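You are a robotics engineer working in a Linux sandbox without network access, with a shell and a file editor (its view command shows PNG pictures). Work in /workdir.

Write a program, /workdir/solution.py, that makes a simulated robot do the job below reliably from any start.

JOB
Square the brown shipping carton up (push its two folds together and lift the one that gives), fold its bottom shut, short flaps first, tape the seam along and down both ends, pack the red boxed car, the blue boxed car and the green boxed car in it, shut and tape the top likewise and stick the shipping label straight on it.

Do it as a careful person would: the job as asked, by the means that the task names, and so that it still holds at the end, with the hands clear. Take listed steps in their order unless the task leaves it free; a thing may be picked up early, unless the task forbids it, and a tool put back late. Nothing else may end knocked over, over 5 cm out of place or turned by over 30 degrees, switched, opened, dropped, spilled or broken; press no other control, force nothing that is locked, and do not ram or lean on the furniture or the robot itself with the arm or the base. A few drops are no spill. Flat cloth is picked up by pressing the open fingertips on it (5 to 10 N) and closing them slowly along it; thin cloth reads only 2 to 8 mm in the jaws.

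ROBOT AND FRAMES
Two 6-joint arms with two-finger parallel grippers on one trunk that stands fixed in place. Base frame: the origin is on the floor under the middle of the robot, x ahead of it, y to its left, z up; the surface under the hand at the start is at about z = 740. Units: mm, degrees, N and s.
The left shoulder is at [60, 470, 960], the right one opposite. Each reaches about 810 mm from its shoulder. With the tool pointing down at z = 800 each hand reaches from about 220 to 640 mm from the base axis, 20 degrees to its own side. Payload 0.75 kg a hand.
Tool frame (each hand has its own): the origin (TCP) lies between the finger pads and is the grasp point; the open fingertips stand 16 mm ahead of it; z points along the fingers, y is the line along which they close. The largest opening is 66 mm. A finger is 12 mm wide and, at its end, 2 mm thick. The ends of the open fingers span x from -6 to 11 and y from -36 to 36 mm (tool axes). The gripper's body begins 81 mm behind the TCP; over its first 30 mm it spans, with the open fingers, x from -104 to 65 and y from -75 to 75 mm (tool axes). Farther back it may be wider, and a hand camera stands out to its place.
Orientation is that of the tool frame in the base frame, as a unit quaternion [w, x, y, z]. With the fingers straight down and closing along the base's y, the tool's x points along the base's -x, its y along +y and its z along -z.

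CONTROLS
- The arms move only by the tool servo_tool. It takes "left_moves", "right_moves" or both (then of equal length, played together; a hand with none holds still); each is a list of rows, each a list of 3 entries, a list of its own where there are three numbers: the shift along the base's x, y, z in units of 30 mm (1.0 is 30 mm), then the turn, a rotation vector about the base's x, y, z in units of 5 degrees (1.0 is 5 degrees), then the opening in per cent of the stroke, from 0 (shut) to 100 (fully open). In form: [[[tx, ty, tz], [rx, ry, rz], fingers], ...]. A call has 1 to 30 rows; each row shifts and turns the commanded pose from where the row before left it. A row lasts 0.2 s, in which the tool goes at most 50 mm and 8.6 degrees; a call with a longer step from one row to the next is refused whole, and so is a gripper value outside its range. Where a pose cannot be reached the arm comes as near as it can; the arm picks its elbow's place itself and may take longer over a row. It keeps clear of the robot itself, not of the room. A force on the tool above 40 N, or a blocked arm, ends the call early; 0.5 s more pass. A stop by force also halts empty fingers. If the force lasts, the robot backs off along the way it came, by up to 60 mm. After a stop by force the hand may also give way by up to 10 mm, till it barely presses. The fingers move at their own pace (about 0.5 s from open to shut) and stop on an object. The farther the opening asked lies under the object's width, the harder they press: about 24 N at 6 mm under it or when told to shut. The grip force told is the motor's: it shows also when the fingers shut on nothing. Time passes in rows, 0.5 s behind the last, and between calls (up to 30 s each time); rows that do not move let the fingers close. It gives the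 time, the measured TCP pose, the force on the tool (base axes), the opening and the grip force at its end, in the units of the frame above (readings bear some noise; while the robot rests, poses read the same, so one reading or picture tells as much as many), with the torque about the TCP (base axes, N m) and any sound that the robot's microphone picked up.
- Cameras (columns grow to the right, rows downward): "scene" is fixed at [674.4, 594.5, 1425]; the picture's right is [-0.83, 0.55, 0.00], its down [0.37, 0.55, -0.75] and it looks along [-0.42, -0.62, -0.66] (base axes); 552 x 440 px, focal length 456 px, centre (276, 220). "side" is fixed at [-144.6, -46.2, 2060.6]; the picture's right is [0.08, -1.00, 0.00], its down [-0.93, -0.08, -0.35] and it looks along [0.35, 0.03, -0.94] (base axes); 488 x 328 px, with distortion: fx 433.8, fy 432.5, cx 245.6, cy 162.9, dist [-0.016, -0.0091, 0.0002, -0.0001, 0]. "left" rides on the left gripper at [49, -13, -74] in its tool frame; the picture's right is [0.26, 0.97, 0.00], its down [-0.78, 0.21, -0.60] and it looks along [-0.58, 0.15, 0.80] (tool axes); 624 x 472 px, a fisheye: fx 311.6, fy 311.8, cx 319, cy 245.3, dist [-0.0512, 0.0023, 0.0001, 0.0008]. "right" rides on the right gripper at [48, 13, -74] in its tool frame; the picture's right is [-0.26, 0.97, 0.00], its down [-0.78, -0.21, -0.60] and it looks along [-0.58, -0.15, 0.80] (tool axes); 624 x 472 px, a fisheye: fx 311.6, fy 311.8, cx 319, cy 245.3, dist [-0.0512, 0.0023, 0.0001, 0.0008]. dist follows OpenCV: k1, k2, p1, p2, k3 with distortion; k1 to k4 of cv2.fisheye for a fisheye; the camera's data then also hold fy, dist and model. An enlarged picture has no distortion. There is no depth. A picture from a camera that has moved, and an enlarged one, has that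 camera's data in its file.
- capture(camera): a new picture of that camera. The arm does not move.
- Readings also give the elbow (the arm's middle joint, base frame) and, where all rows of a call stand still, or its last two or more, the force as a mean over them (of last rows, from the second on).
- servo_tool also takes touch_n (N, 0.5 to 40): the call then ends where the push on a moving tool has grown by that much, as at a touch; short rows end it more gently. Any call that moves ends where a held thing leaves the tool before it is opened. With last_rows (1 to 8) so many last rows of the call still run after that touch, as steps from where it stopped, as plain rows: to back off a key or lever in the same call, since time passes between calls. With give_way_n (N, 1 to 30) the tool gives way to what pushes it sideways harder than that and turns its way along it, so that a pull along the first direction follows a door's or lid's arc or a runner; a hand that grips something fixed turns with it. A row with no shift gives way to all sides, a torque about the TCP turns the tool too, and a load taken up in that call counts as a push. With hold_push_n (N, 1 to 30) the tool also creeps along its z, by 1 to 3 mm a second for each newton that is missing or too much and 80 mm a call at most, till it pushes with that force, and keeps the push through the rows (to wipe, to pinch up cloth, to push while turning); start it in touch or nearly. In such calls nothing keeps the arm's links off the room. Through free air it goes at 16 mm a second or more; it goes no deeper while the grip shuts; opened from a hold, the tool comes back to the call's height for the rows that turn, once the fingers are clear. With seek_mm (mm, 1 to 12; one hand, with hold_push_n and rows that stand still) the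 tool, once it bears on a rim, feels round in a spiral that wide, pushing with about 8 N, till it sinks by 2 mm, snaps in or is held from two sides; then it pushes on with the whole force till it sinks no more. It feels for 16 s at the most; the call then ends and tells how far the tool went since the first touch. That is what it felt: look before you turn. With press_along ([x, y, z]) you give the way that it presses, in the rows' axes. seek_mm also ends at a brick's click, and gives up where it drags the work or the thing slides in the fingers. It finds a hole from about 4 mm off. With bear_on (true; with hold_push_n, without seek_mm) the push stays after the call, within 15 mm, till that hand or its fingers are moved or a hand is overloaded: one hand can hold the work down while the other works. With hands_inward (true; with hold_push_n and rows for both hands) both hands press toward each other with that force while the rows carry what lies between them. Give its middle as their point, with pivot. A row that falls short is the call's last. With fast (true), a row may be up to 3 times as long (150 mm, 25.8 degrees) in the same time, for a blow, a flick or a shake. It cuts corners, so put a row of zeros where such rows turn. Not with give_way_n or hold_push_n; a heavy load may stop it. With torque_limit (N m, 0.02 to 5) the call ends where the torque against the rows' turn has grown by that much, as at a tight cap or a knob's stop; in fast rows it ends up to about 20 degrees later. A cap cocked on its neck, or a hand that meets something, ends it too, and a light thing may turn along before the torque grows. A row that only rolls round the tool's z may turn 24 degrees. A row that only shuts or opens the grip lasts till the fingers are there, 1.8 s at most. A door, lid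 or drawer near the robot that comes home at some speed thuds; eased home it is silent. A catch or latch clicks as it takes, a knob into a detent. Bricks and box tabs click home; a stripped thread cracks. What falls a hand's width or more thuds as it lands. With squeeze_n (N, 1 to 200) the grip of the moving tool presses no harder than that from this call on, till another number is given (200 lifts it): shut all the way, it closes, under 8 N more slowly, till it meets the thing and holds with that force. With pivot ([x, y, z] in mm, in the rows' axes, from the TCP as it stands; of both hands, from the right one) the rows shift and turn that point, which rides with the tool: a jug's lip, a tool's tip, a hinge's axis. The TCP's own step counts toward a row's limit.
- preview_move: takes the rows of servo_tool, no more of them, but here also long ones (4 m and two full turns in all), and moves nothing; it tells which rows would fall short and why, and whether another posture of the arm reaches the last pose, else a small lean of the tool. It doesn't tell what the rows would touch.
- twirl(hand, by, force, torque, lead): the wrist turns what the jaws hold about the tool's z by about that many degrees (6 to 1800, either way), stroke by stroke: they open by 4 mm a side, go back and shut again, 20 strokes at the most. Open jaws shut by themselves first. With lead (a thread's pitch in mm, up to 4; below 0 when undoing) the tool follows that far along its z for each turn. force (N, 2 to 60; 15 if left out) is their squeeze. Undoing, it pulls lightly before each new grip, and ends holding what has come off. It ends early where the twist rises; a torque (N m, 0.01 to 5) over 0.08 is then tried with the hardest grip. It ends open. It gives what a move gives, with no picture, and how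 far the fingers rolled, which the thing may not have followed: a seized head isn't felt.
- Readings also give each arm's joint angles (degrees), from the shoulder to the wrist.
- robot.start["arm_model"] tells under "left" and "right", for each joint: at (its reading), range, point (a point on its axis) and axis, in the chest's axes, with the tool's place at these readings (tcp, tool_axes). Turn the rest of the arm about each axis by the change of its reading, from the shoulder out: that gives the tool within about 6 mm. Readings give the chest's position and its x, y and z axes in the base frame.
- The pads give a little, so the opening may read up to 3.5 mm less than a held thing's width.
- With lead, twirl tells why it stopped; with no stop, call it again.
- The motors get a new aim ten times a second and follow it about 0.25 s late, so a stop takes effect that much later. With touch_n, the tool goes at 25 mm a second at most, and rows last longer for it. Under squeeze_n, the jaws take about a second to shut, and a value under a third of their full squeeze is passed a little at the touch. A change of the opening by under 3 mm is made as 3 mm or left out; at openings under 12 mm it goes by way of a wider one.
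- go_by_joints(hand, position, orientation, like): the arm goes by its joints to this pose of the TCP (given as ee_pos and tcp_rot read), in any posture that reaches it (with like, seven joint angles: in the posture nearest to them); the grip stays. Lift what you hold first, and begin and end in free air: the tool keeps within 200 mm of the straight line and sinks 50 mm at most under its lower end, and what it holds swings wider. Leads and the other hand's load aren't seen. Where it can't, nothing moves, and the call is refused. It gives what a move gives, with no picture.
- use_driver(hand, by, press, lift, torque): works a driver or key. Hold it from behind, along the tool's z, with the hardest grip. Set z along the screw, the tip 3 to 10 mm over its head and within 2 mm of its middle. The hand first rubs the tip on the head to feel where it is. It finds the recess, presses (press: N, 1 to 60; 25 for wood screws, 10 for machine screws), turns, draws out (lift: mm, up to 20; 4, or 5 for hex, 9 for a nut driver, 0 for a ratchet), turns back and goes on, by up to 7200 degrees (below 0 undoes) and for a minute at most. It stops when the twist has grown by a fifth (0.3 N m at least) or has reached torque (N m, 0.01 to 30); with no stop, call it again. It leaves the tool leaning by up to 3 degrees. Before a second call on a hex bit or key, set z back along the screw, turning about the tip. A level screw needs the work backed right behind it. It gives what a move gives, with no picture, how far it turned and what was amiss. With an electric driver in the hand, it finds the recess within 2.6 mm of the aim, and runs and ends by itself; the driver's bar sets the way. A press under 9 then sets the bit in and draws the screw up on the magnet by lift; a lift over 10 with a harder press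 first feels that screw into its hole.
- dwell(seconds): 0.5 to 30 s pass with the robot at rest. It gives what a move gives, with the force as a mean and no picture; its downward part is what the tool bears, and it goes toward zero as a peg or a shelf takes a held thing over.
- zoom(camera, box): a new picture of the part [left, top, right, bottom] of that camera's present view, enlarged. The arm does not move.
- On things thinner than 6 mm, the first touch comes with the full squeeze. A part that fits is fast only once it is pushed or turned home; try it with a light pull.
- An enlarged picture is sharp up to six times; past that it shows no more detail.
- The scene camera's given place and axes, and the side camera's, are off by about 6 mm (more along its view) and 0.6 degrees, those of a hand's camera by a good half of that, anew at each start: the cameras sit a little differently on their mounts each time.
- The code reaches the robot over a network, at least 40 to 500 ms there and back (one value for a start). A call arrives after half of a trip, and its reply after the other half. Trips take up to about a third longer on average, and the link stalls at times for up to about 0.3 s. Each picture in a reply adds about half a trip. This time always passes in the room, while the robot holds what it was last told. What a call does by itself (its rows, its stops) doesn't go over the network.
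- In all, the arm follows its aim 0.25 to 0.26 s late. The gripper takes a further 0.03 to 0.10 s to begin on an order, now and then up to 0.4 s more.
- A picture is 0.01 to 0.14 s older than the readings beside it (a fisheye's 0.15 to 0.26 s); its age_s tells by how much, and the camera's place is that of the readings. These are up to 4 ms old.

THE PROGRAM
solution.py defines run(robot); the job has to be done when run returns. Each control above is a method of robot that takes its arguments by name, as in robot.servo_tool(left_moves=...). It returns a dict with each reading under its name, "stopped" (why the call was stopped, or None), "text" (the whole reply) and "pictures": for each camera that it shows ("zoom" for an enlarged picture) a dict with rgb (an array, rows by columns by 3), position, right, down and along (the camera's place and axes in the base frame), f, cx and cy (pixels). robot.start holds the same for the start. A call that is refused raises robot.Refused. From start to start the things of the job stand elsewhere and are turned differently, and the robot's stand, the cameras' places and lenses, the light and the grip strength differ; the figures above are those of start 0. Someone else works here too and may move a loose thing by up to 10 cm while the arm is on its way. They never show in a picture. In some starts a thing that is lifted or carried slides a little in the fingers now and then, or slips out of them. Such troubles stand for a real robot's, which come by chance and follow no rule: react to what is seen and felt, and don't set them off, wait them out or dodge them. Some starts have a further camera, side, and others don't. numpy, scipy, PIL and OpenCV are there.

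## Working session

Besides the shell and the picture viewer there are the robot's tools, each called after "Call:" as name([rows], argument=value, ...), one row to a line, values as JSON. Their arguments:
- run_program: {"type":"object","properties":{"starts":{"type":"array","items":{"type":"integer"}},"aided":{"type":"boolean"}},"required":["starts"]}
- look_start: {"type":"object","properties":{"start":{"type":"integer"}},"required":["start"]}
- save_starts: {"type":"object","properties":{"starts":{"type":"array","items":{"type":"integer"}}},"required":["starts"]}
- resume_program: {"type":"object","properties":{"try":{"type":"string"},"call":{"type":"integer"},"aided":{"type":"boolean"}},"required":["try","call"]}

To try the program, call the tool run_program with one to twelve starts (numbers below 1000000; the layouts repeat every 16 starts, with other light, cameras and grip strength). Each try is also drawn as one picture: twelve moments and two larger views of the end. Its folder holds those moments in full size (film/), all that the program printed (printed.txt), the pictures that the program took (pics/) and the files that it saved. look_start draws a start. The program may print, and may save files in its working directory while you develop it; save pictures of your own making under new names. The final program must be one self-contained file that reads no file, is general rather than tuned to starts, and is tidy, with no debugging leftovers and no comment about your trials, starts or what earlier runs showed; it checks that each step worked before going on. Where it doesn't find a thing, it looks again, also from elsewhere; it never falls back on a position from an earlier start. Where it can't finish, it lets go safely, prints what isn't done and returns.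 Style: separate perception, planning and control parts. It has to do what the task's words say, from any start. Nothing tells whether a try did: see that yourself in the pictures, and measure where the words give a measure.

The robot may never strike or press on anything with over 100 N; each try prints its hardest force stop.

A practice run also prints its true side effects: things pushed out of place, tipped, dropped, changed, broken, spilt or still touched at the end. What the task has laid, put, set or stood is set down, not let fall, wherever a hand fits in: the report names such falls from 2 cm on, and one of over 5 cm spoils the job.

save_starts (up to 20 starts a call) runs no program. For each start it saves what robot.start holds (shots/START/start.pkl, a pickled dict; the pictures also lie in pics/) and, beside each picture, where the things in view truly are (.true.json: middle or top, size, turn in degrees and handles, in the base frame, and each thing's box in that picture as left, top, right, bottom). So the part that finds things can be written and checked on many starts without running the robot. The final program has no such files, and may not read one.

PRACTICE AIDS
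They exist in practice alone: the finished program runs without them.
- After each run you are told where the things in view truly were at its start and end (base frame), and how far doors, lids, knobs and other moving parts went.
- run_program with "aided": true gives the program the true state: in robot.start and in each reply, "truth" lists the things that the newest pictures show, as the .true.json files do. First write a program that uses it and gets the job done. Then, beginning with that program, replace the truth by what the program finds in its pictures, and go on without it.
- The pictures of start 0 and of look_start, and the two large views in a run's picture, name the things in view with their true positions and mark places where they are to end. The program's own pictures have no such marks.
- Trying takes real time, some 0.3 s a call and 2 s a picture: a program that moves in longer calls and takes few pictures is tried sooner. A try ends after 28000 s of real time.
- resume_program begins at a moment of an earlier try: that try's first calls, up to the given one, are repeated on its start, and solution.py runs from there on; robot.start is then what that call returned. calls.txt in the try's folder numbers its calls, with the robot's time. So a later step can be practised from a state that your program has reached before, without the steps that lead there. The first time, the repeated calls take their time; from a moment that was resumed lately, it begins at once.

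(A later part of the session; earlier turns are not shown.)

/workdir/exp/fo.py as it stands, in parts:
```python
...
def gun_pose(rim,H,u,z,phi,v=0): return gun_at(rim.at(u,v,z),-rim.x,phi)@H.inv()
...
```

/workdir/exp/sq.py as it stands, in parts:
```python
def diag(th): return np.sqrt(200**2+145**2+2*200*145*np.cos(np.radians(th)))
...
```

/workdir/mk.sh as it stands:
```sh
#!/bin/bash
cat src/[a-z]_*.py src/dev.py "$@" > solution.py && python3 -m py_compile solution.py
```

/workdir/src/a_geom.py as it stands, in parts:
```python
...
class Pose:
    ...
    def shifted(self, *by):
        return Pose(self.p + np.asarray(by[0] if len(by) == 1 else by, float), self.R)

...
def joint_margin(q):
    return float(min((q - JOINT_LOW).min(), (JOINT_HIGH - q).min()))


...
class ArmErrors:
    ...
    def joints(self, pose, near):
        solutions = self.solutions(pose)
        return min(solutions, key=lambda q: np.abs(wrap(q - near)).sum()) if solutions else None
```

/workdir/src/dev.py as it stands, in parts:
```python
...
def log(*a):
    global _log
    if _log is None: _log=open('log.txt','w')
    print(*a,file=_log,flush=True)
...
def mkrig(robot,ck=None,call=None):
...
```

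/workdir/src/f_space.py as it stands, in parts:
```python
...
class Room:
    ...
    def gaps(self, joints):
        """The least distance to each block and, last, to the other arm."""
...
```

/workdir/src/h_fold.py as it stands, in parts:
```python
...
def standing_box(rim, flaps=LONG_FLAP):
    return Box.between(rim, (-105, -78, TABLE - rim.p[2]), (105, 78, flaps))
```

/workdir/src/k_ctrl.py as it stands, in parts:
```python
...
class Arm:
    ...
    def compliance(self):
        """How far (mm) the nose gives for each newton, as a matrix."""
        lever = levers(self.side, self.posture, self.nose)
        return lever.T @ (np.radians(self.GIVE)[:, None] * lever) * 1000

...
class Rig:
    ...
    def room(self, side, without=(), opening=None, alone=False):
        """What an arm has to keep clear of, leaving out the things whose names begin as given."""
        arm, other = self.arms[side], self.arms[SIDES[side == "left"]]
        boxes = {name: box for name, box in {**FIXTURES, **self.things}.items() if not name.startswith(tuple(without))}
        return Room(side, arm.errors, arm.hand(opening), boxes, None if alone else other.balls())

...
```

```bash
cd /workdir && cat src/c_perc.py; for f in sq fo e26 e27 e32 e36 e37 e38 e39 e40 e41 e42; do echo "#### $f"; cat exp/$f.py; done; cat dry.py tl.py
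```

```text
# ---------------------------------------------------------------- perception: colours and edges

TABLE = 740.0
LONG, SHORT, TALL = 200.0, 145.0, 106.0
LONG_FLAP, SHORT_FLAP, CARD = 73.0, 70.0, 3.0


def sample(image, pixels):
    """Bilinear look-up of an array of pixels."""
    grid = np.asarray(pixels, np.float32)
    flat = grid if grid.ndim == 3 else grid.reshape(1, -1, 2)
    out = cv2.remap(image, flat[..., 0], flat[..., 1], cv2.INTER_LINEAR, borderMode=cv2.BORDER_REPLICATE)
    return out.reshape(grid.shape[:-1] + image.shape[2:])


def colours(view):
    """Brightness, warmth (red over blue) and redness (red over green) of each pixel."""
    if not hasattr(view, "light"):
        rgb = cv2.GaussianBlur(view.rgb.astype(np.float32), (0, 0), 0.7)
        total = rgb.sum(-1) + 30
        view.light = rgb.mean(-1)
        view.warmth = (rgb[..., 0] - rgb[..., 2]) / total
        view.redness = (rgb[..., 0] - rgb[..., 1]) / total
    return view.light, view.warmth, view.redness


def card_mask(view):
    light, warmth, redness = colours(view)
    return (warmth > 0.105) & (redness > 0.04) & (redness < 0.8 * warmth) & (light > 30)


def plan_view(view, image, frame, xs, ys):
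    """An image resampled onto the x-y plane of a frame (rows along x), and where the camera sees it."""
    X, Y = np.meshgrid(xs, ys, indexing="ij")
    points = frame.at(np.stack([X, Y, 0 * X], -1))
    pixels = view.pixels(points)
    seen = view.inside(pixels) & (view.pose.local(points)[..., 2] > 0)
    return sample(image, pixels), seen


def edge_normals(view, pose, points, tangents, outward):
    """Pixels of edge points and the outward normals of the edges in the picture."""
    pixels = view.pixels(points, pose)
    along = view.pixels(points + tangents, pose) - pixels
    normals = np.stack([along[:, 1], -along[:, 0]], -1)
    normals /= np.maximum(np.linalg.norm(normals, axis=1, keepdims=True), 1e-9)
    sign = ((view.pixels(points + outward, pose) - pixels) * normals).sum(1)
    return pixels, normals * np.where(sign < 0, -1, 1)[:, None]


def find_card_edges(view, pixels, normals, reach):
    """Where card ends against a light ground, searched along the normals."""
    light, warmth, _ = colours(view)
    steps = np.arange(-reach - 4, reach + 4.01, 0.5)
    probes = pixels[:, None] + normals[:, None] * steps[None, :, None]
    warm, bright = sample(warmth, probes), sample(light, probes)
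    fall = (warm[:, 4:-12] - warm[:, 12:-4]) * (bright[:, 16:] > 0.7 * bright[:, :-16])
    rows, best = np.arange(len(pixels)), fall.argmax(1)
    window = warm[rows[:, None], best[:, None] + np.arange(17)]
    level = (window[:, :8].max(1) + window[:, -1]) / 2
    above = window - level[:, None]
    crossing = (above[:, :-1] >= 0) & (above[:, 1:] < 0)
    k = np.where(crossing, np.abs(np.arange(16) - 7.5), 99).argmin(1)
    share = above[rows, k] / np.maximum(above[rows, k] - above[rows, k + 1], 1e-6)
    found = pixels + normals * (steps[best + k] + 0.5 * share)[:, None]
    good = (crossing.any(1) & (fall[rows, best] > 0.04) & (best > 0) & (best < fall.shape[1] - 1)
            & (window[:, :8].max(1) > 0.09) & view.inside(found, 6))
    return found, good


# ---------------------------------------------------------------- perception: the flat carton

def flat_outline():
    """Upper and lower rim points, tangents and normals of the flat carton, in its own frame."""
    left, right, lift = -LONG / 2, LONG / 2 + SHORT, 5.0
    long_v, short_v = TALL / 2 + LONG_FLAP + 0.4, TALL / 2 + SHORT_FLAP + 0.2
    edges = [((left - 0.4, -48), (left - 0.4, 48), (-1, 0)), ((right + 0.3, -48), (right + 0.3, 48), (1, 0))]
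    for s in (-1, 1):
        edges += [((left + 3.1, 58 * s), (left + 3.1, 118 * s), (-1, 0)),
                  ((right - 3.3, 58 * s), (right - 3.3, 118 * s), (1, 0)),
                  ((left + 8, long_v * s), (right - 7, long_v * s), (0, s))]
    rims, tangents, normals = [], [], []
    for a, b, normal in edges:
        a, b = vec(*a), vec(*b)
        for u, v in np.linspace(a, b, int(np.linalg.norm(b - a) / 6) + 1):
            on_end = normal[0] == 0
            upper_v = np.sign(v) * short_v if on_end and u < left + SHORT else v
            lower_v = np.sign(v) * short_v if on_end and u > LONG / 2 else v
            rims.append([(u, upper_v, 9.5 + 3.3 * min(1, (u - left) / SHORT)),
                         (u, lower_v, 0.3 + lift * max(0, (u - LONG / 2) / SHORT))])
            tangents.append(np.append(unit(b - a), 0))
            normals.append((*normal, 0))
    return np.array(rims), np.array(tangents), np.array(normals, float)


FLAT_OUTLINE = flat_outline()


def spot_flat_carton(views):
    """Rough frame of the flat carton (x across the folds, to the right) and how well it fits, 0 to 1."""
    cell = 5.0
    xs, ys = np.arange(50, 850, cell), np.arange(-500, 500, cell)
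    votes = np.zeros((len(xs), len(ys)), np.float32)
    for view in views:
        card = card_mask(view)
        ballot = np.where(card, 1.0, np.where(colours(view)[0] > 100, -1.0, 0.0)).astype(np.float32)
        plan, seen = plan_view(view, ballot, Pose((0, 0, TABLE + 9)), xs, ys)
        votes += plan * seen
    votes = np.clip(votes, -1, 1)
    X, Y = np.meshgrid(*[np.arange(-50, 51) * cell] * 2, indexing="ij")
    best = None
    for yaw in np.arange(-180, 0, 2.0):
        u = np.abs(X * heading(yaw)[0] + Y * heading(yaw)[1]) - (LONG + SHORT) / 2
        v = np.abs(X * heading(yaw + 90)[0] + Y * heading(yaw + 90)[1]) - TALL / 2 - LONG_FLAP
        beyond = np.maximum(u, v)
        kernel = np.where(beyond < 0, 1.0, np.where(beyond < 25, -1.0, 0.0)).astype(np.float32)
        score = cv2.filter2D(votes, -1, kernel / np.abs(kernel).sum(), borderType=cv2.BORDER_CONSTANT)
        i, j = np.unravel_index(score.argmax(), score.shape)
        if best is None or score[i, j] > best[0]:
            best = (float(score[i, j]), vec(xs[i], ys[j], TABLE) - heading(yaw) * SHORT / 2, yaw)
    return Pose(best[1], rot_z(best[2])), best[0]


def moved_camera(pose, values):
    return Pose(pose.p + values[:3], from_rotvec(values[3:]) @ pose.R)


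def sight_flat_carton(view, frame, doubt):
    """The camera's pose in the flat carton's frame, with a weight matrix; None if the outline won't fit."""
    rims, tangents, outward = FLAT_OUTLINE
    camera = frame.inv() @ view.pose
    values = np.zeros(6)
    for reach in [r for r in (45, 25, 12) if r <= 2 * doubt] + [6, 4, 4]:
        pose, scale = moved_camera(camera, values), max(0.5, reach / 6.5)
        pixels, normals = edge_normals(view, pose, rims[:, 0], tangents, outward)
        lower = view.pixels(rims[:, 1], pose)
        outer = ((lower - pixels) * normals).sum(1) > 0
        found, good = find_card_edges(view, np.where(outer[:, None], lower, pixels), normals, reach)
        if good.sum() < 50:
            return None
        points = np.where(outer[:, None], rims[:, 1], rims[:, 0])[good]

        def misfit(x):
            across = ((view.pixels(points, moved_camera(camera, x)) - found[good]) * normals[good]).sum(1)
            return np.append(across, x / vec(30, 30, 30, 10, 10, 10) * scale)

        fit = least_squares(misfit, values, loss="cauchy", f_scale=scale, max_nfev=25)
        values = fit.x
    close = np.abs(fit.fun[:-6]) < 1.0
    sides = {tuple(n) for n in outward[good][close] if (outward[good][close] == n).all(1).sum() >= 8}
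    if close.sum() < 60 or close.mean() < 0.7 or len(sides) < 3:
        return None
    weight = np.linalg.cholesky(fit.jac[:-6].T @ fit.jac[:-6] + 1e-6 * np.eye(6)).T / 3
    return moved_camera(camera, values), weight


def sighting_misfit(sighting, frame, camera):
    seen, weight = sighting
    camera = frame.inv() @ camera
    return weight @ np.append(camera.p - seen.p, to_rotvec(camera.R @ seen.R.T))


def calibrate_arms(shots, frame, errors):
    """Both arms' errors and the carton's frame that explain the sightings; also each one's misfit.

    A shot is (side, joint readings, camera in the tool's frame, sighting)."""
    spread = np.tile(ArmErrors.SPREAD, 2)

    def unpack(x):
        values = (x[3:] * spread).reshape(2, -1)
        return (frame @ nudge(vec(x[0], x[1], 0, 0, 0, x[2])),
                {side: ArmErrors(side, v) for side, v in zip(SIDES, values)})

    def misfit(x):
        carton, arms = unpack(x)
        return np.concatenate([x[3:], x[:3] / 100] + [
            sighting_misfit(sighting, carton, arms[side].tool(joints) @ mount @ arms[side].mount)
            for side, joints, mount, sighting in shots])

    start = np.concatenate([np.zeros(3)] + [errors[side].values / ArmErrors.SPREAD for side in SIDES])
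    fit = least_squares(misfit, start, max_nfev=6)
    fit = least_squares(misfit, fit.x, loss="soft_l1", f_scale=2.0, max_nfev=8)
    return (*unpack(fit.x), np.linalg.norm(fit.fun[len(start):].reshape(-1, 6), axis=1))


def calibrate_fixed_camera(view, frame, sighting):
    """The rigid correction that puts a fixed camera where it sees the carton from."""
    def misfit(x):
        return np.append(sighting_misfit(sighting, frame, moved_camera(view.pose, x)),
                         x / vec(6, 6, 6, .6, .6, .6))

    return moved_camera(view.pose, least_squares(misfit, np.zeros(6)).x) @ view.pose.inv()
#### sq
def diag(th): return np.sqrt(200**2+145**2+2*200*145*np.cos(np.radians(th)))
def undiag(d): return np.degrees(np.arccos(np.clip((d*d-200**2-145**2)/(2*200*145),-1,1)))
tp=vec(9,0,17)
def hands(l,r,lam,fold,lam2=None):
    x=unit(r-l); return {'left':tip_pose(l,axes_zx(turn(fold,-lam)@np.cross(fold,x),x),tp),'right':tip_pose(r,axes_zx(turn(fold,lam if lam2 is None else lam2)@np.cross(fold,x),-x),tp)}
def tips(rig): return [a.pose.at(tp) for a in (rig.left,rig.right)]
def rep(rig,C,tag,s):
    l,r=tips(rig); d=np.linalg.norm(r-l); x=unit(r-l)
    log(tag,f'#{rig.robot.n} d={d:.1f} ({undiag(d):.0f}) eL{C.R.T@(l-rig.left.aim.at(tp))} eR{C.R.T@(r-rig.right.aim.at(tp))} felt {x@rig.left.felt():.1f} {-x@rig.right.felt():.1f} gaps',[int(rig.room(k).gaps(rig.arms[k].posture).min()) for k in SIDES],s or ''); angles(rig)
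def tbox(rig):
    """true frame of the standing carton: origin at the centre, x toward the right wall, z up"""
    rig.robot.capture(camera='side'); T=dict(rig.robot.fresh); rig.robot.capture(camera='scene'); T={**T,**rig.robot.fresh}
    t=T['carton']; x=heading(t['yaw']); c=vec(*t['centre']); th=next((T[k]['now'] for k in('left wall','right wall') if k in T),None)
    if th is None: th=180-T['back wall']['now'] if 'back wall' in T else 90
    n=np.cross(EZ,x); up=c[2]>0 and rig.kw.get('upright',False); sg=-1 if up else 1
    return Pose(c+sg*n*(1.9+72.5*np.sin(np.radians(th)))+x*72.5*np.cos(np.radians(th)),rot_z(t['yaw']))
def short_tip(B,e,al,r):
    a=np.radians(al); return B.at(e*(101.9-r*np.sin(a)+1.9*np.cos(a)),0,49.5+r*np.cos(a)+1.9*np.sin(a))
def long_tip(B,e,al,r,x=0):
    a=np.radians(al); return B.at(x,e*(74.4-r*np.sin(a)+1.9*np.cos(a)),53.3+r*np.cos(a)+1.9*np.sin(a))
#### fo
def see_rim(rig):
    B=tbox(rig); x=B.x if B.x@heading(-65)>0 else -B.x
    rim=Pose(vec(B.p[0],B.p[1],RIM_ON_BOTTOM if rig.kw.get('upright') else RIM_ON_FLAPS),rot_z(yaw_of(x))); log('rim',rim.p,round(yaw_of(x),1)); rig.things['carton']=standing_box(rim); return rim
def sounds(rig): return [l for l in rig.reply['text'].split('\n') if l and not l.startswith(('left_','right_','clock','chest','left joints allow','right joints allow','stopped'))] or ''
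def rp(rig,rim,tag,s=None,ang=True):
    log(tag,'#%d'%rig.robot.n,'e',[(rim.R.T@(a.pose.at(a.nose)-a.aim.at(a.nose))).round().astype(int).tolist() for a in rig.arms.values()],'F',[(rim.R.T@a.felt()).round().astype(int).tolist() for a in rig.arms.values()],'gap',int(rig.room('left',('carton',)).gaps(rig.left.posture)[-1]),s or '',sounds(rig)); ang and angles(rig)
def strokes(rig,flaps,steps,camera_out=(),**k):
    """steps: angle, radius, lean, force"""
    for al,r,lam,f in steps:
        s=rig.move({h:fl.hand(al,r,lam,h in camera_out) for h,fl in flaps.items()},pushes={h:f*fl.inward(al) for h,fl in flaps.items()},**k)
        if s: return s
def true_gun(rig):
    for c in ('side','right','scene'):
        rig.robot.capture(camera=c); t=rig.robot.fresh.get('red tape gun')
        if t: break
    t=rig.robot.truth['red tape gun']; c,h=vec(*t['centre']),vec(*t['handles'][0]); R=rot_z(t['yaw']); return Pose((c+h)/2-R@vec(-47,8.5,29),R)
def take_gun(rig):
    G=true_gun(rig); log('G',G.p,yaw_of(G.x)); P=tip_pose(G.at(-34,0,13),axes_zx(turn(G.y,-35)@-EZ,G.x)); a=rig.right; a.nose=FINGERTIP
    rig.go('right',P.advanced(-70),grip=45,without=('red tape',),rest=2); rig.settle('right')
    rig.move({'right':P},speed=60,rest=1); rig.settle('right'); rig.move(grips={'right':0},rest=3); a.load=(0.25,(a.pose.inv()@G).at(10,10,25))
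    rig.move({'right':P.shifted(0,0,110)},speed=60,rest=2); rig.things.pop('red tape gun',None); rig.kw['G']=G
    if 'dry' in sys.argv[0]:
        H=Pose(*pickle.load(open('/workdir/H.pkl','rb'))); a.burden=gun_balls(H); a.nose=H.at(ROLLER); return H
    return true_hold(rig)
def gun_pose(rim,H,u,z,phi,v=0): return gun_at(rim.at(u,v,z),-rim.x,phi)@H.inv()
def tape_truth(rig):
    for c in ('side','scene'):
        rig.robot.capture(camera=c)
        for k,t in rig.robot.fresh.items():
            if 'tape' in k and 'gun' not in k: log('   TAPE',t)
def peek(rig,side,eye,at,name,h=110,without=()):
    best=None; a=rig.arms[side]; room=rig.room(side,without)
    for roll in range(0,360,15):
        p=camera_at(side,eye,at,turn(at-eye,roll)@np.cross(at-eye,vec(.3,.2,1)))
        for q in a.errors.solutions(p):
            if joint_margin(q)>5 and abs(q[4])>15 and q[2]>24 and room.gaps(q).min()>15:
                c=np.abs(q-a.posture).sum()
                if best is None or c<best[0]: best=(c,q)
    if best is None: log('plan: no view',name); return
    rig.go(side,best[1],rest=2,without=without)
    if 'dry' in sys.argv[0]: return
    c=rig.fixed['scene'].c*0+vec(319,245); zoomh(rig,side,name,(c[0]-h,c[1]-h,c[0]+h,c[1]+h))
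def spy(rig,side,at,normal,name,radius=60,without=()):
    best=None; a=rig.arms[side]; room=rig.room(side,without); rng=np.random.default_rng(0)
    for k in range(2500):
        d=unit(rng.normal(size=3)); c=d@unit(normal)
        if c<.15: continue
        dist=rng.uniform(120,330); eye=at+d*dist; p=camera_at(side,eye,at,rng.normal(size=3)); p=p.turned(p.y,-15,about=eye); sc=c**.7/dist**.7
        if best and sc<best[0]: continue
        for q in a.errors.solutions(p):
            if joint_margin(q)>5 and abs(q[4])>15 and q[2]>24 and room.gaps(q).min()>18 and q[4]*a.posture[4]>0: best=(sc,q,dist,c)
    if best is None: log('plan: no view',name); return
    log('plan',name,best[2:]); rig.go(side,best[1],rest=2,without=without)
    if 'dry' in sys.argv[0]: return
    v=rig.look(side); c=v.pixels(at); h=311*radius/best[2]; zoomh(rig,side,name,(c[0]-h,c[1]-h,c[0]+h,c[1]+h))
#### e26
def run(robot):
    rig=mkrig(robot,'033_start1/ck_table'); C=Pose(*rig.kw['C']); u,v=C.x,C.y; zl,zr=rig.kw['zl'],rig.kw['zr']; rig.kw['C']=C
< truncated lines 275-300 >
...  s=hold(110,134,90,-90,3,30); rep(rig,C,'down',s); mark(rig,'down')
    for th,f in ((105,1.5),(100,0),(90,0),(75,0),(55,0)):
        s=hold(th,134,90,-90,f,30); rep(rig,C,f'th{th} f{f}',s)
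    film(rig,C.at(70,0,160),cams=('left','right','scene'))
    mark(rig,'free')
#### e32
def run(robot):
    rig=mkrig(robot,'041_start1',95); C=rig.kw['C']; u,v=C.x,C.y
    def hold(th,z,f,speed=60,x=heading(-78)):
        m=vec(425,20,740+z); d=diag(th); w=np.cross(EZ,x)
        return rig.move(hands(m-x*d/2,m+x*d/2,90,-EZ),pushes={'left':f*x+.5*EZ,'right':-f*x+.5*EZ},speed=speed,spin=25,rest=1)
    for th,z,f in ((105,190,3.2),(124,180,3.2),(135,175,3.2),(115,165,2),(102,152,1),(92,150,0),(40,150,0)):
        s=hold(th,z,f); rep(rig,C,f'th{th} f{f}',s)
        if s: return
    B=tbox(rig); log(B.p,yaw_of(B.x)); rig.things['carton']=Box(B,(215,160,253))
    E={'left':-1,'right':1}; tq=vec(3.2,0,17)
    P=lambda al,r,lam: {k:tip_pose(short_tip(B,e,al,r),axes_zx(turn(B.y,e*lam)@-EZ,EZ-e*B.x),tq).advanced(-5.8*abs(np.sin(np.radians(90-al-lam)))) for k,e in E.items()}
    N=lambda al,f: {k:f*(-e*B.x*np.cos(np.radians(al))-EZ*np.sin(np.radians(al))) for k,e in E.items()}
    for k in SIDES:
        rig.arms[k].nose=tq; tight(rig,k,P(-15,55,80)[k]); rig.go(k,P(-15,55,80)[k],grip=50)
    rig.settle(*SIDES); mark(rig,'short',B=B); angles(rig)
    def rp(tag,s): log(tag,rig.robot.n,[(B.R.T@(a.pose.p-a.aim.p)).round() for a in rig.arms.values()],[(B.R.T@a.felt()).round() for a in rig.arms.values()],int(rig.room('left',('carton',)).gaps(rig.left.posture)[-1]),s or ''); angles(rig)
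    for al,r,lam,f in ((0,55,80,0),(8,55,76,5),(20,55,66,5),(40,55,48,5),(65,53,30,5),(90,50,20,5)):
        s=rig.move(P(al,r,lam),pushes=N(al,f),speed=40,rest=1); rp(f'a{al}',s)
        if s: return
    film(rig,B.p,220,cams=('left','scene')); mark(rig,'90')
    rig.move({k:[P(60,53,30)[k],P(20,55,40)[k]] for k in E},pushes=N(0,0),speed=60,rest=2); rp('rel',s)
    s=rig.move({k:[P(60,42,30)[k],P(90,38,33)[k],P(110,33,33)[k],P(130,30,33)[k]] for k in E},pushes=N(110,8),speed=40,rest=2); rp('a130',s)
    film(rig,B.p,220,cams=('left','scene'))
    rig.move({k:[P(90,38,33)[k],P(60,42,33)[k],P(20,45,40)[k]] for k in E},pushes=N(0,0),speed=60,rest=2); rp('rel',s)
    mark(rig,'end'); angles(rig)
#### e36
def run(robot):
    rig=mkrig(robot,'048_start1',133); rim=see_rim(rig)
    for a in rig.arms.values(): a.nose=TIP_MIDDLE
    F={'left':Flap(rim,-rim.x,False),'right':Flap(rim,rim.x,False)}
    s=strokes(rig,F,[(92,42,28,5),(112,40,29,6),(134,38,29,8)],speed=40,rest=1); rp(rig,rim,'over',s)
    rig.note(rig.robot.dwell(seconds=10)); rp(rig,rim,'dwelt',s)
    s=strokes(rig,F,[(100,40,29,3),(50,42,29,0)],speed=60); rig.move({k:a.aim.advanced(-70) for k,a in rig.arms.items()},rest=1); rp(rig,rim,'free',s)
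    rig.go('left',rest_joints('left')); rim=see_rim(rig)
    # turn
    near=Flap(rim,-rim.y,True); R=axes_zx(turn(rim.y,22)@-EZ,rim.x); grip=reaching(near.crease+EZ*48,R)
    tight(rig,'right',grip.advanced(-50)); rig.go('right',grip.advanced(-50),grip=45,rest=2); rig.settle('right')
    s=rig.move({'right':grip},speed=80,rest=1); s=rig.move(grips={'right':0},rest=3); rp(rig,rim,'pinch',s)
    goal=Pose((385,-25,rim.p[2]),rot_z(-28)); rel=rim.inv()@grip
    s=rig.move({'right':[rim.toward(goal,k)@rel for k in np.linspace(0,1,8)[1:]]},speed=60,spin=20,rest=2); rp(rig,goal,'turned',s); rig.settle('right'); 
    rig.move(grips={'right':40},rest=2); rig.move({'right':rig.right.aim.advanced(-60)}); rp(rig,goal,'let go',s)
    if len(sys.argv)>0 and 'dry' in sys.argv[0]: rim=goal; rig.things['carton']=standing_box(rim)
    else: rim=see_rim(rig)
    near,far=Flap(rim,-rim.y,True),Flap(rim,rim.y,True)
    tight(rig,'right',near.hand(-20,60,80,True,20)); rig.go('right',near.hand(-20,60,80,True,20),grip=0,rest=2); rig.settle('right')
    hold=lambda z: reaching(rim.at(0,24,z),axes_zx(turn(rim.y,-7-max(0,z-28)*.2)@turn(rim.x,-5)@-EZ,-rim.y))
    tight(rig,'left',hold(100)); tight(rig,'left',hold(0)); rig.go('left',hold(95),grip=66,rest=2); rig.move({'left':hold(28)},rest=2); rig.settle('left',within=1)
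    mark(rig,'above',rim=rim); film(rig,rim.p,200,cams=('left','scene'))
    s=rig.move({'left':hold(-8)},pushes={'left':-6*EZ},speed=40,rest=2); rp(rig,rim,'hold',s); film(rig,rim.p,200,cams=('left','scene'))
    for al,r,lam,f in ((0,60,80,0),(12,60,75,2),(30,60,62,5),(50,58,52,6),(70,55,50,6),(90,50,50,7)):
        s=rig.move({'right':near.hand(al,r,lam,True,20),'left':hold(-8)},pushes={'right':f*near.inward(al),'left':-6*EZ-0.7*f*np.cos(np.radians(al))*rim.y},speed=40,rest=1); rp(rig,rim,f'near{al}',s)
        if s: return
    film(rig,rim.p,200,cams=('left','scene')); mark(rig,'near')
    s=rig.move({'left':hold(95)},pushes={'left':0*EZ}); rig.things['carton']=standing_box(rim)
    s=rig.move({'right':near.hand(90,48,50,True,20)},pushes={'right':-10*EZ}); rp(rig,rim,'left up',s)
    tight(rig,'left',far.hand(-20,60,80)); rig.go('left',far.hand(-20,60,80),grip=50,rest=2); rig.settle('left')
    s=rig.move({'right':near.hand(90,48,17,True,20)},rest=1); rp(rig,rim,'right steep',s)
    for al,r,lam,f in ((0,60,80,0),(12,60,75,2),(30,60,62,5),(50,58,55,6),(70,55,55,6),(90,50,55,7)):
        s=rig.move({'left':far.hand(al,r,lam),'right':near.hand(90,48,17,True,20)},pushes={'left':f*far.inward(al),'right':-11*EZ+0.7*f*np.cos(np.radians(al))*rim.y},speed=40,rest=1); rp(rig,rim,f'far{al}',s)
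        if s: return
    film(rig,rim.p,200,cams=('left','scene')); mark(rig,'both')
#### e37
def run(robot):
    rig=mkrig(robot,'053_start1',161); rim=see_rim(rig)
    near,far=Flap(rim,-rim.y,True),Flap(rim,rim.y,True)
    tight(rig,'right',near.hand(-20,60,80,True,20)); rig.go('right',near.hand(-20,60,80,True,20),grip=0,rest=2)
    tight(rig,'left',far.hand(-20,60,80)); rig.go('left',far.hand(-20,60,80),grip=50,rest=2); rig.settle(*SIDES); mark(rig,'sym',rim=rim)
    for al,r,lam,f in ((0,60,80,0),(8,60,78,5),(17,60,72,7),(19,60,70,10),(21,60,70,14)):
        s=rig.move({'left':far.hand(al,r,lam),'right':near.hand(al,r,lam,True,20)},pushes={'left':f*far.inward(al),'right':f*near.inward(al)},speed=15,rest=3); rp(rig,rim,f'sym{al}',s)
        if s: return
    film(rig,rim.p,200,cams=('left','scene'))
#### e38
def run(robot):
    rig=mkrig(robot,'054_start1',175); rim=rig.kw['rim']
    near,far=Flap(rim,-rim.y,True),Flap(rim,rim.y,True)
    def go(al,r,lam,f,**k):
        s=rig.move({'left':far.hand(al,r,lam),'right':near.hand(al,r,lam,True,20)},pushes={'left':f*far.inward(al),'right':f*near.inward(al)},**k); rp(rig,rim,f'sym{al} {f}',s); return s
    go(21,60,70,11,speed=15,rest=1)
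    for k in range(4):
        rig.note(rig.robot.dwell(seconds=6)); rp(rig,rim,'dwell')
    for k in range(4):
        go(21,60,70,6,rest=1); go(24,60,70,14,rest=2)
    for al,r,lam,f in ((35,60,58,8),(50,58,52,7),(70,55,50,7),(90,50,50,8)):
        if go(al,r,lam,f,speed=30,rest=1): return
    mark(rig,'shut')
    film(rig,rim.p,200,cams=('left','scene'))
#### e39
def run(robot):
    rig=mkrig(robot,'055_start1',210); rim=rig.kw['rim']
    near,far=Flap(rim,-rim.y,True),Flap(rim,rim.y,True)
    rig.note(rig.robot.dwell(seconds=8))
    rig.move({'left':[far.hand(50,55,50),far.hand(25,70,50).advanced(-30)],'right':[near.hand(50,55,50,True,20),near.hand(25,70,50,True,20).advanced(-30)]},pushes={k:0*EZ for k in SIDES},speed=60,rest=1); rp(rig,rim,'rel')
    rig.things['carton']=standing_box(rim,46)
    H=take_gun(rig); log(H.p,H.R.round(2))
    hold=lambda z,u=-55: reaching(rim.at(u,0,z),axes_zx(turn(rim.y,-18)@-EZ,-rim.x))
    tight(rig,'left',hold(60)); rig.go('left',hold(60),grip=54,rest=2); rig.settle('left')
    s=rig.move({'left':hold(3)},pushes={'left':-19*EZ},speed=30,rest=2); rp(rig,rim,'hold',s); rig.things['carton']=standing_box(rim,3)
    T=lambda u,z,phi: gun_pose(rim,H,u,z,phi)
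    tight(rig,'right',T(140,-45,92)); rig.go('right',T(140,-45,92),rest=2,pace=.7); H=true_hold(rig) if 'dry' not in sys.argv[0] else H; log(H.p,H.R.round(2))
    rig.move({'right':T(135,-45,92)},rest=2); rig.settle('right'); mark(rig,'gun',H=H); tg(rig)
    film(rig,rim.at(100,0,0),150,('right','left','scene','side'))
    s=rig.move({'right':T(116.3,-45,92)},speed=30,rest=1); rp(rig,rim,'touch',s)
    s=rig.move(pushes={'right':-4*rim.x},rest=2); rp(rig,rim,'press',s); tg(rig); tape_truth(rig)
    s=rig.move({'right':T(116.3,-5,92)},speed=25,rest=1); rp(rig,rim,'up',s); tg(rig); tape_truth(rig)
    film(rig,rim.at(100,0,0),150,('right','left','scene','side'))
    s=rig.move({'right':[T(115,5,90),T(110,12,90),T(100,14.4,90)]},pushes={'right':-6*EZ},speed=20,rest=1); rp(rig,rim,'edge',s)
    s=rig.move({'right':T(60,14.4,85)},pushes={'right':-10*EZ},speed=25,rest=1); rp(rig,rim,'top',s); tg(rig); tape_truth(rig)
    film(rig,rim.at(100,0,0),150,('right','left','scene','side')); mark(rig,'top')
#### e40
def run(robot):
    rig=mkrig(robot,'056_start1',247); rim=rig.kw['rim']; H=rig.kw['H']
    T=lambda u,z,phi: gun_pose(rim,H,u,z,phi)
    s=rig.move({'right':[T(116,4,92),T(113,12,90),T(107,17,90)]},pushes={'right':-2*rim.x+1*EZ},speed=20,rest=1); rp(rig,rim,'edge',s)
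    s=rig.move({'right':[T(92,16,90)]},pushes={'right':-2*rim.x},speed=20,rest=1); rp(rig,rim,'over',s)
    s=rig.move({'right':[T(90,14.4,90)]},pushes={'right':-2*rim.x-8*EZ},speed=20,rest=2); rp(rig,rim,'on',s)
    film(rig,rim.at(100,0,0),110,('left','scene'))
    s=rig.move({'right':T(55,14.4,85)},speed=25,rest=1); rp(rig,rim,'top',s); tg(rig); tape_truth(rig)
    film(rig,rim.at(100,0,0),110,('left','scene')); mark(rig,'top')
    a=rig.left; s=rig.move({'left':a.aim.advanced(-50)},pushes={'left':0*EZ},rest=1); rp(rig,rim,'left off',s)
    side=lambda z: reaching(rim.at(20,52,z),axes_zx(turn(rim.x,-50)@-EZ,EZ))
    tight(rig,'left',side(40)); rig.go('left',side(60).shifted(rim.y*60),rest=2); film(rig,rim.at(100,0,0),110,('left','scene')); mark(rig,'side')
#### e41
def run(robot):
    rig=mkrig(robot,'057_start1',269); rim=rig.kw['rim']; H=rig.kw['H']
    spy(rig,'left',rim.at(104,0,-15),rim.x+.3*rim.y,'f01')
    spy(rig,'left',rim.at(85,0,0),EZ+rim.y+rim.x,'f02')
#### e42
def run(robot):
    rig=mkrig(robot,'056_start1',234); rim=rig.kw['rim']; H=rig.kw['H']; X=rim.x
    T=lambda u,z,phi: gun_pose(rim,H,u,z,phi)
    def mv(tag,path,push,left=None,speed=20,**k):
        s=rig.move({'right':path},pushes={'right':push,**({} if left is None else {'left':left})},speed=speed,spin=15,rest=1,**k); rp(rig,rim,tag,s,False); return s
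    mv('touch',T(116.3,-55,92),0*X)
    for z,phi,f in ((-55,92,8),(-45,92,8),(-45,92,13),(-35,92,13),(-35,104,8),(-25,104,8),(-25,104,13),(-12,104,13),(-3,104,8)):
        mv(f'z{z} phi{phi} f{f}',T(116.3,z,phi),-f*X,-22*EZ+.4*f*X)
    tg(rig); angles(rig)
    mv('edge',[T(116,4,100),T(113,10,98)],-3*X,-19*EZ)
    mv('edge2',[T(108,14,96),T(100,15,94)],-.5*X)
    mv('on',[T(97,14.4,92)],-8*EZ)
    mv('top',T(55,14.4,85),-10*EZ); angles(rig)
    a=rig.left; s=rig.move({'left':a.aim.advanced(-50)},pushes={'left':0*EZ},rest=1); mark(rig,'top')
    spy(rig,'left',rim.at(104,0,-15),rim.x+.3*rim.y,'f01')
    spy(rig,'left',rim.at(85,0,0),EZ+rim.y+rim.x,'f02')
"""kinematic dry run of solution.py's run() from a stored state: catches crashes and unreachable poses"""
import sys,os,pickle,numpy as np,traceback
os.makedirs('/tmp/dry',exist_ok=True); src=open('/workdir/solution.py').read(); os.chdir('/tmp/dry')
if os.path.exists('states.pkl'): os.remove('states.pkl')
G={}; exec(src,G); Pose=G['Pose']
class Mock:
    class Refused(Exception): pass
    def __init__(s): s.t=0; s.rig=None
    def reply(s):
        r={'stopped':None,'text':'','clock':round(s.t,1)}
        for k,a in s.rig.arms.items():
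            T=G['arm_chain'](k,a.posture)[2]
            r.update({k+'_ee_pos':T.p,k+'_tcp_rot':G['to_quat'](T.R),k+'_joint angles':np.insert(a.posture,2,0),k+'_ft_force':[0,0,0],k+'_moment':[0,0,0],k+'_opening':a.grip,k+'_finger_force':0})
        return r
    def servo_tool(s,**k):
        s.t+=.7+.2*len(k.get('left_moves',k.get('right_moves')))
        for n,a in s.rig.arms.items():
            q=a.posture; m=min(G['joint_margin'](q),q[2]-20,abs(q[4])-6); room=s.rig.room(n,('carton',)); g=room.gaps(q)
            if n+'_moves' in k and (m<2 or g.min()<3): print('  WARN t=%.0f'%s.t,n,q.round(),(room.names+['arm'])[g.argmin()],round(g.min()))
        return s.reply()
    def dwell(s,**k): return s.reply()
    def go_by_joints(s,hand,like,**k): s.rig.arms[hand].posture=np.delete(like,2); return s.reply()
    def capture(s,**k): return {'truth':list(s.rig.robot.truth.values())}
m=Mock()
real=G['mkrig']
def mk(robot,ck=None,call=None):
    z={'stopped':None,'text':'','clock':0,'pictures':{}}
    for k in('left','right'): z.update({k+'_ee_pos':[300,0,1000],k+'_tcp_rot':[0,0,1,0],k+'_joint angles':[0]*7,k+'_ft_force':[0,0,0],k+'_opening':66})
    robot.start=z; rig=real(robot,ck,call); m.rig=rig; rig.note(m.reply()); return rig
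G['mkrig']=mk
for f in('film','snap','zoomh','angles','tg'): G[f]=lambda *a,**k:None
G['log']=(lambda *a:print(*a)) if len(sys.argv)>1 else (lambda *a: print(*a) if str(a[0]).startswith(('tight','plan')) else None)
try: G['run'](m); print('dry ok',round(m.t),'s')
except Exception: print(''.join(traceback.format_exc().splitlines(True)[-7:]))
import sys,glob,os,json
exec(''.join(open(f).read() for f in sorted(glob.glob('/workdir/src/[a-z]_*.py')))+open('/workdir/src/dev.py').read())
def rectify(v, frame, xr, yr, scale=2):
    xs=np.arange(xr[0],xr[1],1/scale); ys=np.arange(yr[1],yr[0],-1/scale)
    X,Y=np.meshgrid(xs,ys); P=frame.at(np.stack([X,Y,0*X],-1))
    px=v.pixels(P).astype(np.float32)
    return cv2.remap(v.rgb,px[...,0],px[...,1],cv2.INTER_CUBIC)
def grid(ims,cols,out='m.png',w=None):
    if w: ims=[cv2.resize(i,(w,int(i.shape[0]*w/i.shape[1])),interpolation=cv2.INTER_AREA) for i in ims]
    H=max(i.shape[0] for i in ims);W=max(i.shape[1] for i in ims); rows=(len(ims)+cols-1)//cols
    M=np.zeros((H*rows,W*cols,3),np.uint8)
    for k,i in enumerate(ims): M[(k//cols)*H:(k//cols)*H+i.shape[0],(k%cols)*W:(k%cols)*W+i.shape[1]]=i
    Image.fromarray(M).save(out)
def ruled(v,F,xr,yr,scale,step=10,gamma=1):
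    im=rectify(v,F,xr,yr,scale); im=(255*(im/255)**gamma).astype(np.uint8); o=im.copy()
    for x in range(int(np.ceil(xr[0]/step))*step,xr[1],step):
        X=int((x-xr[0])*scale); cv2.line(o,(X,0),(X,9999),(255,0,0) if x==0 else (0,255,255),1)
    for y in range(int(np.ceil(yr[0]/step))*step,yr[1],step):
        Y=int((yr[1]-y)*scale); cv2.line(o,(0,Y),(9999,Y),(255,0,0) if y==0 else (0,255,255),1)
    im=cv2.addWeighted(im,.75,o,.25,0)
    for x in range(int(np.ceil(xr[0]/step/2))*step*2,xr[1],step*2): cv2.putText(im,str(x),(int((x-xr[0])*scale),10),0,.35,(255,255,0))
    for y in range(int(np.ceil(yr[0]/step/2))*step*2,yr[1],step*2): cv2.putText(im,str(y),(0,int((yr[1]-y)*scale)),0,.35,(255,255,0))
    return im
def last(): return sorted(glob.glob('/workdir/runs/*'))[-1]+'/'
```

View /workdir/start0/pics/000_scene.png

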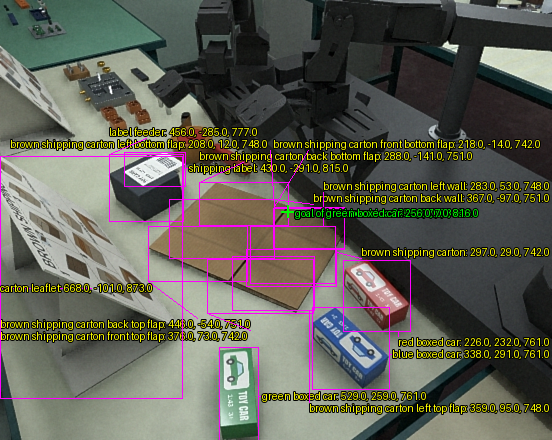

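```bash
cd /workdir && cat exp/e26.py exp/e27.py; ls runs | tail -8; cat runs/059*/log.txt | cut -c1-220; cat runs/057*/log.txt | cut -c1-220
```

```text
def run(robot):
    rig=mkrig(robot,'033_start1/ck_table'); C=Pose(*rig.kw['C']); u,v=C.x,C.y; zl,zr=rig.kw['zl'],rig.kw['zr']; rig.kw['C']=C
    for a in rig.arms.values(): a.nose=tp
    s=rig.move(hands(C.at(-106,-10,zl),C.at(251,-10,zr+2.6),20,v),pushes={'left':0*EZ,'right':0*EZ},rest=1); rig.settle('left','right',within=0.6)
    l0,r0=C.at(-100,-10,zl-.5),C.at(245,-10,zr+2.6)
    s=rig.move(hands(l0+2*u,r0-2*u,20,v),speed=15,rest=1)
    s=rig.move(hands(l0,r0,20,v),pushes={'left':11*u-1*EZ,'right':-11*u},rest=1)
    for th,f,lam in ((8,15,20),(16,14.5,20),(25,12,20),(35,8,22)):
        r=l0+200*u+turn(v,-th)@u*145; x=unit(r-l0)
        s=rig.move(hands(l0,r,lam,v,lam-th*.4),pushes={'left':f*x-1*EZ,'right':-f*x+.5*EZ},speed=30,rest=1); rep(rig,C,f'th{th} f{f}',s)
        if s: return
    for th,f,z,lam in ((45,6,60,20),(60,4.5,110,28),(75,4,150,38),(90,3.5,180,45)):
        m=C.at(60,-10,z); d=diag(th)
        s=rig.move(hands(m-u*d/2,m+u*d/2,lam,v),pushes={'left':f*u+.5*EZ,'right':-f*u+.5*EZ},speed=50,rest=1); rep(rig,C,f'th{th} f{f}',s)
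        if s: return
    film(rig,C.at(70,0,160),cams=('left','right','scene'))
    mark(rig,'90',f=f)
def run(robot):
    rig=mkrig(robot,'040_start1',84); C=rig.kw['C']; u,v=C.x,C.y; f=3.5
    def hold(th,z,lam,psi,f,speed=60,x=u):
        m=vec(440,20,740+z); d=diag(th); w=np.cross(EZ,x)
        return rig.move(hands(m-x*d/2,m+x*d/2,lam,turn(x,psi)@w),pushes={'left':f*x+.5*EZ,'right':-f*x+.5*EZ},speed=speed,spin=25,rest=1)
    for th,z,lam,psi,f in ((95,230,55,-15,3.5),(95,230,70,-40,3.5),(95,230,82,-65,3.5),(95,220,90,-90,3.5),(105,200,90,-90,3.2),(110,160,90,-90,3.0)):
        s=hold(th,z,lam,psi,f); rep(rig,C,f'th{th} f{f} psi{psi}',s); log('   ',rig.left.posture,rig.right.posture)
        if s: return
    film(rig,C.at(70,0,160),cams=('left','right','scene'))
    s=hold(110,134,90,-90,3,30); rep(rig,C,'down',s); mark(rig,'down')
    for th,f in ((105,1.5),(100,0),(90,0),(75,0),(55,0)):
        s=hold(th,134,90,-90,f,30); rep(rig,C,f'th{th} f{f}',s)
    film(rig,C.at(70,0,160),cams=('left','right','scene'))
    mark(rig,'free')
052_start1
053_start1
054_start1
055_start1
056_start1
057_start1
058_start1
059_start1
touch #235 e [[-3, -2, 1], [-1, 0, -2]] F [[-3, 2, -13], [-1, -2, 0]] gap 85  
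z-55 phi92 f8 #236 e [[-3, 0, 1], [-14, 1, -2]] F [[3, 1, -20], [-8, -5, 6]] gap 85  
z-45 phi92 f8 #237 e [[-3, 0, 1], [-14, 2, 0]] F [[6, -1, -22], [-9, -7, 9]] gap 89  ['heard: rip']
z-45 phi92 f13 #238 e [[-3, 0, 1], [-21, 6, 2]] F [[7, -1, -22], [-13, -6, 1]] gap 89  
z-35 phi92 f13 #239 e [[-3, 0, 1], [-22, 5, 2]] F [[7, -1, -22], [-14, -11, 11]] gap 94  
z-35 phi104 f8 #240 e [[-3, -1, 1], [-24, 6, 3]] F [[5, -1, -23], [-7, -7, 7]] gap 136  
z-25 phi104 f8 #241 e [[-3, -1, 1], [-24, 7, 1]] F [[5, -1, -23], [-7, -9, 7]] gap 140  
z-25 phi104 f13 #242 e [[-3, -1, 1], [-24, 6, 2]] F [[5, 1, -21], [-12, -7, 6]] gap 140  ['heard: rip']
z-12 phi104 f13 #243 e [[-3, -1, 1], [-25, 5, 1]] F [[5, 1, -21], [-14, -14, 11]] gap 142  
z-3 phi104 f8 #244 e [[-3, -1, 1], [-25, 8, 1]] F [[3, 1, -21], [-6, -6, 4]] gap 139  ['heard: rip']
    gun c [ 35.6 -28.2  32.7] h [-23.7   2.2 -35.2] droop 48.8 side -18.6 []
     bbf=90.3 fbf=90.3 ftf=1.6 lbf=90 lw=89.7 rbf=90 carton[357, -90, 866] y-28 t90
edge #247 e [[-3, 0, 1], [-10, 1, -4]] F [[2, -1, -17], [-2, -3, 4]] gap 121  
edge2 #248 e [[-3, 0, 1], [5, -1, -6]] F [[2, -1, -17], [-3, -5, 1]] gap 100  
on #249 e [[-3, 0, 1], [10, -10, -24]] F [[2, -1, -17], [-2, -1, 2]] gap 93  
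top #250 e [[-4, -1, 1], [40, -17, -28]] F [[5, -2, -19], [-11, -14, 11]] gap 39  
     bbf=90.3 fbf=90.3 ftf=1.2 lbf=90 lw=89.7 rbf=90 carton[357, -89, 867] y-28 t90
MARK top call 253 clock 391.0
plan f01 (284.5552758987154, np.float64(0.3470397935776639))
plan f02 (226.51746219861798, np.float64(0.7926822190514214))
edge #248 e [[-3, -2, 1], [-11, 3, 0]] F [[-4, 3, -13], [-1, -3, 5]] gap 99 
     bbf=90.3 fbf=89.9 ftf=2.3 lbf=90 lw=89.7 rbf=90 carton[357, -90, 866] y-28 t90
over #250 e [[-3, -2, 1], [-12, 3, 1]] F [[-4, 3, -12], [-2, -5, 5]] gap 84 
     bbf=90.3 fbf=90 ftf=2.3 lbf=90 lw=89.7 rbf=90 carton[357, -90, 866] y-28 t90
on #252 e [[-3, -2, 1], [-9, 4, 1]] F [[-5, 3, -12], [-1, -1, -10]] gap 82 
     bbf=90.4 fbf=90.3 ftf=2.2 lbf=90 lw=89.7 rbf=90 carton[357, -90, 866] y-28 t90
top #256 e [[-3, -2, 1], [-8, 1, 1]] F [[-4, 3, -12], [-1, -1, -8]] gap 39 
     bbf=90.4 fbf=90.3 ftf=2.2 lbf=90.1 lw=89.7 rbf=90 carton[357, -90, 866] y-28 t90
    gun c [ 35.9 -20.8  34.5] h [-25.4  -4.4 -36. ] droop 49.0 side -10.0 []
MARK top call 263 clock 378.7
left off #264 e [[-2, -1, 1], [-11, 2, 1]] F [[4, -2, -7], [0, -1, -7]] gap 47 
     bbf=90.3 fbf=90.3 lbf=90 lw=89.7 rbf=90 carton[357, -87, 866] y-28 t90
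tight left [35 44 53 48 80 92] m26 arm:25 carton:31 robot:182 | [  35   44   53 -132  -81  -88] m24 arm:25 carton:31 robot:182
MARK side call 269 clock 387.4
```

```bash
cd /workdir && cat > exp/e43.py <<'E'
def run(robot):
    rig=mkrig(robot,'056_start1',234); rim=rig.kw['rim']; H=rig.kw['H']; X=rim.x
    log('plan',H.p,H.R.round(2))
    for dz in (0,-71.2):
      r=rim.shifted(0,0,dz); rig.things['carton']=standing_box(r,3)
      for u,z,phis in ((116,-45,(92,110,125,140,155)),(100,14,(80,100,120)),(-100,14,(10,20,30,45,60)),(-116,-45,(0,10,20,30,45,55))):
        for phi in phis:
            P=gun_pose(r,H,u,z,phi); room=rig.room('right',('carton',),alone=True); out=[]
            q=rig.right.errors.joints(P,rig.right.posture)
            if q is None: log('plan',dz,u,phi,None); continue
            g=room.gaps(q); n=room.names+['arm']
            rig.right.posture,old=q,rig.right.posture; C=rig.right.compliance(); rig.right.posture=old
            log('plan',dz,u,phi,q.round(),'m%d'%joint_margin(q),' '.join(f'{n[k]}:{g[k]:.0f}' for k in np.argsort(g)[:2]),np.diag(rim.R.T@C@rim.R))
E
./mk.sh exp/sq.py exp/fo.py exp/e43.py && python3 dry.py
```

```text
plan [13.9 -4.1 54. ] [[ 0.7 -0.   0.8]
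 [-0.  -1.   0. ]
 [ 0.8 -0.  -0.7]]
plan 0 116 92 [ 34.  27.  60.  21.  56. -40.] m42 table:123 leaflet:160 [6.4 2.1 2. ]
plan 0 116 110 [ 24.  45.  36.  36.  75. -38.] m25 table:123 leaflet:135 [6.  2.  2.1]
plan 0 116 125 None
plan 0 116 140 None
plan 0 116 155 None
plan 0 100 80 [ 43.  20.  61.   4.  56. -30.] m49 table:181 leaflet:198 [6.5 1.8 2. ]
plan 0 100 100 [ 31.  35.  38.  25.  74. -33.] m34 leaflet:163 table:181 [6.4 1.8 2. ]
plan 0 100 120 None
plan 0 -100 10 [102.  49.  60. -86.  83.  18.] m21 robot:83 table:180 [4.1 1.2 3.5]
plan 0 -100 20 [101.  42.  62. -79.  79.  19.] m28 robot:126 table:180 [4.3 1.2 3.4]
plan 0 -100 30 [ 98.  36.  63. -71.  75.  18.] m34 robot:138 table:180 [4.6 1.2 3.3]
plan 0 -100 45 [ 92.  27.  65. -58.  69.  16.] m43 robot:138 table:180 [5.3 1.2 2.8]
plan 0 -100 60 [ 84.  20.  67. -43.  62.  12.] m50 robot:138 table:180 [6.  1.2 2.4]
plan 0 -116 0 [104.  65.  52. -92.  88.  20.] m5 robot:-19 table:121 [4.1 1.2 3.3]
plan 0 -116 10 [103.  56.  57. -86.  84.  23.] m13 robot:24 table:121 [4.1 1.3 3.4]
plan 0 -116 20 [102.  48.  62. -79.  79.  25.] m21 robot:67 table:121 [4.3 1.4 3.3]
plan 0 -116 30 [ 99.  40.  66. -73.  74.  26.] m29 robot:92 table:121 [4.6 1.4 3.2]
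plan 0 -116 45 [ 94.  30.  72. -62.  65.  26.] m40 robot:100 table:121 [5.2 1.4 2.8]
plan 0 -116 55 [ 89.  24.  75. -53.  59.  23.] m46 robot:100 table:121 [5.6 1.4 2.5]
plan -71.2 116 92 [ 34.  29.  72.  25.  45. -47.] m41 table:51 leaflet:159 [6.1 2.1 1.9]
plan -71.2 116 110 [ 24.  43.  52.  39.  64. -48.] m26 table:51 leaflet:135 [5.9 2.3 2.1]
plan -71.2 116 125 None
plan -71.2 116 140 None
plan -71.2 116 155 None
plan -71.2 100 80 [ 43.  19.  76.   5.  42. -33.] m50 table:110 leaflet:195 [6.2 1.9 2. ]
plan -71.2 100 100 [ 31.  31.  58.  28.  60. -42.] m38 table:110 leaflet:162 [6.2 2.  2. ]
plan -71.2 100 120 [ 21.  53.  29.  43.  80. -35.] m17 table:110 leaflet:131 [5.6 1.9 2.3]
plan -71.2 -100 10 [102.  55.  62. -87.  82.  27.] m14 robot:12 table:109 [4.2 1.4 3.3]
plan -71.2 -100 20 [101.  47.  66. -80.  77.  28.] m23 robot:55 table:109 [4.3 1.4 3.3]
plan -71.2 -100 30 [ 98.  39.  71. -74.  71.  29.] m30 robot:87 table:109 [4.6 1.5 3.1]
plan -71.2 -100 45 [ 92.  29.  76. -63.  62.  28.] m41 table:109 robot:111 [5.2 1.4 2.7]
plan -71.2 -100 60 [ 84.  20.  80. -48.  52.  22.] m49 table:109 robot:111 [5.8 1.4 2.3]
plan -71.2 -116 0 [104.  75.  46. -92.  88.  24.] m-4 robot:-91 table:50 [4.2 1.4 3.2]
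plan -71.2 -116 10 [103.  64.  55. -86.  83.  29.] m5 robot:-47 table:50 [4.2 1.5 3.2]
plan -71.2 -116 20 [102.  55.  63. -81.  77.  33.] m15 robot:-4 table:50 [4.3 1.6 3.1]
plan -71.2 -116 30 [ 99.  46.  70. -75.  71.  36.] m24 robot:32 table:50 [4.6 1.7 3. ]
plan -71.2 -116 45 [ 94.  34.  79. -66.  59.  36.] m36 table:50 robot:59 [5.1 1.6 2.6]
plan -71.2 -116 55 [ 89.  27.  83. -59.  51.  35.] m42 table:50 robot:77 [5.4 1.6 2.3]
dry ok 0 s
```

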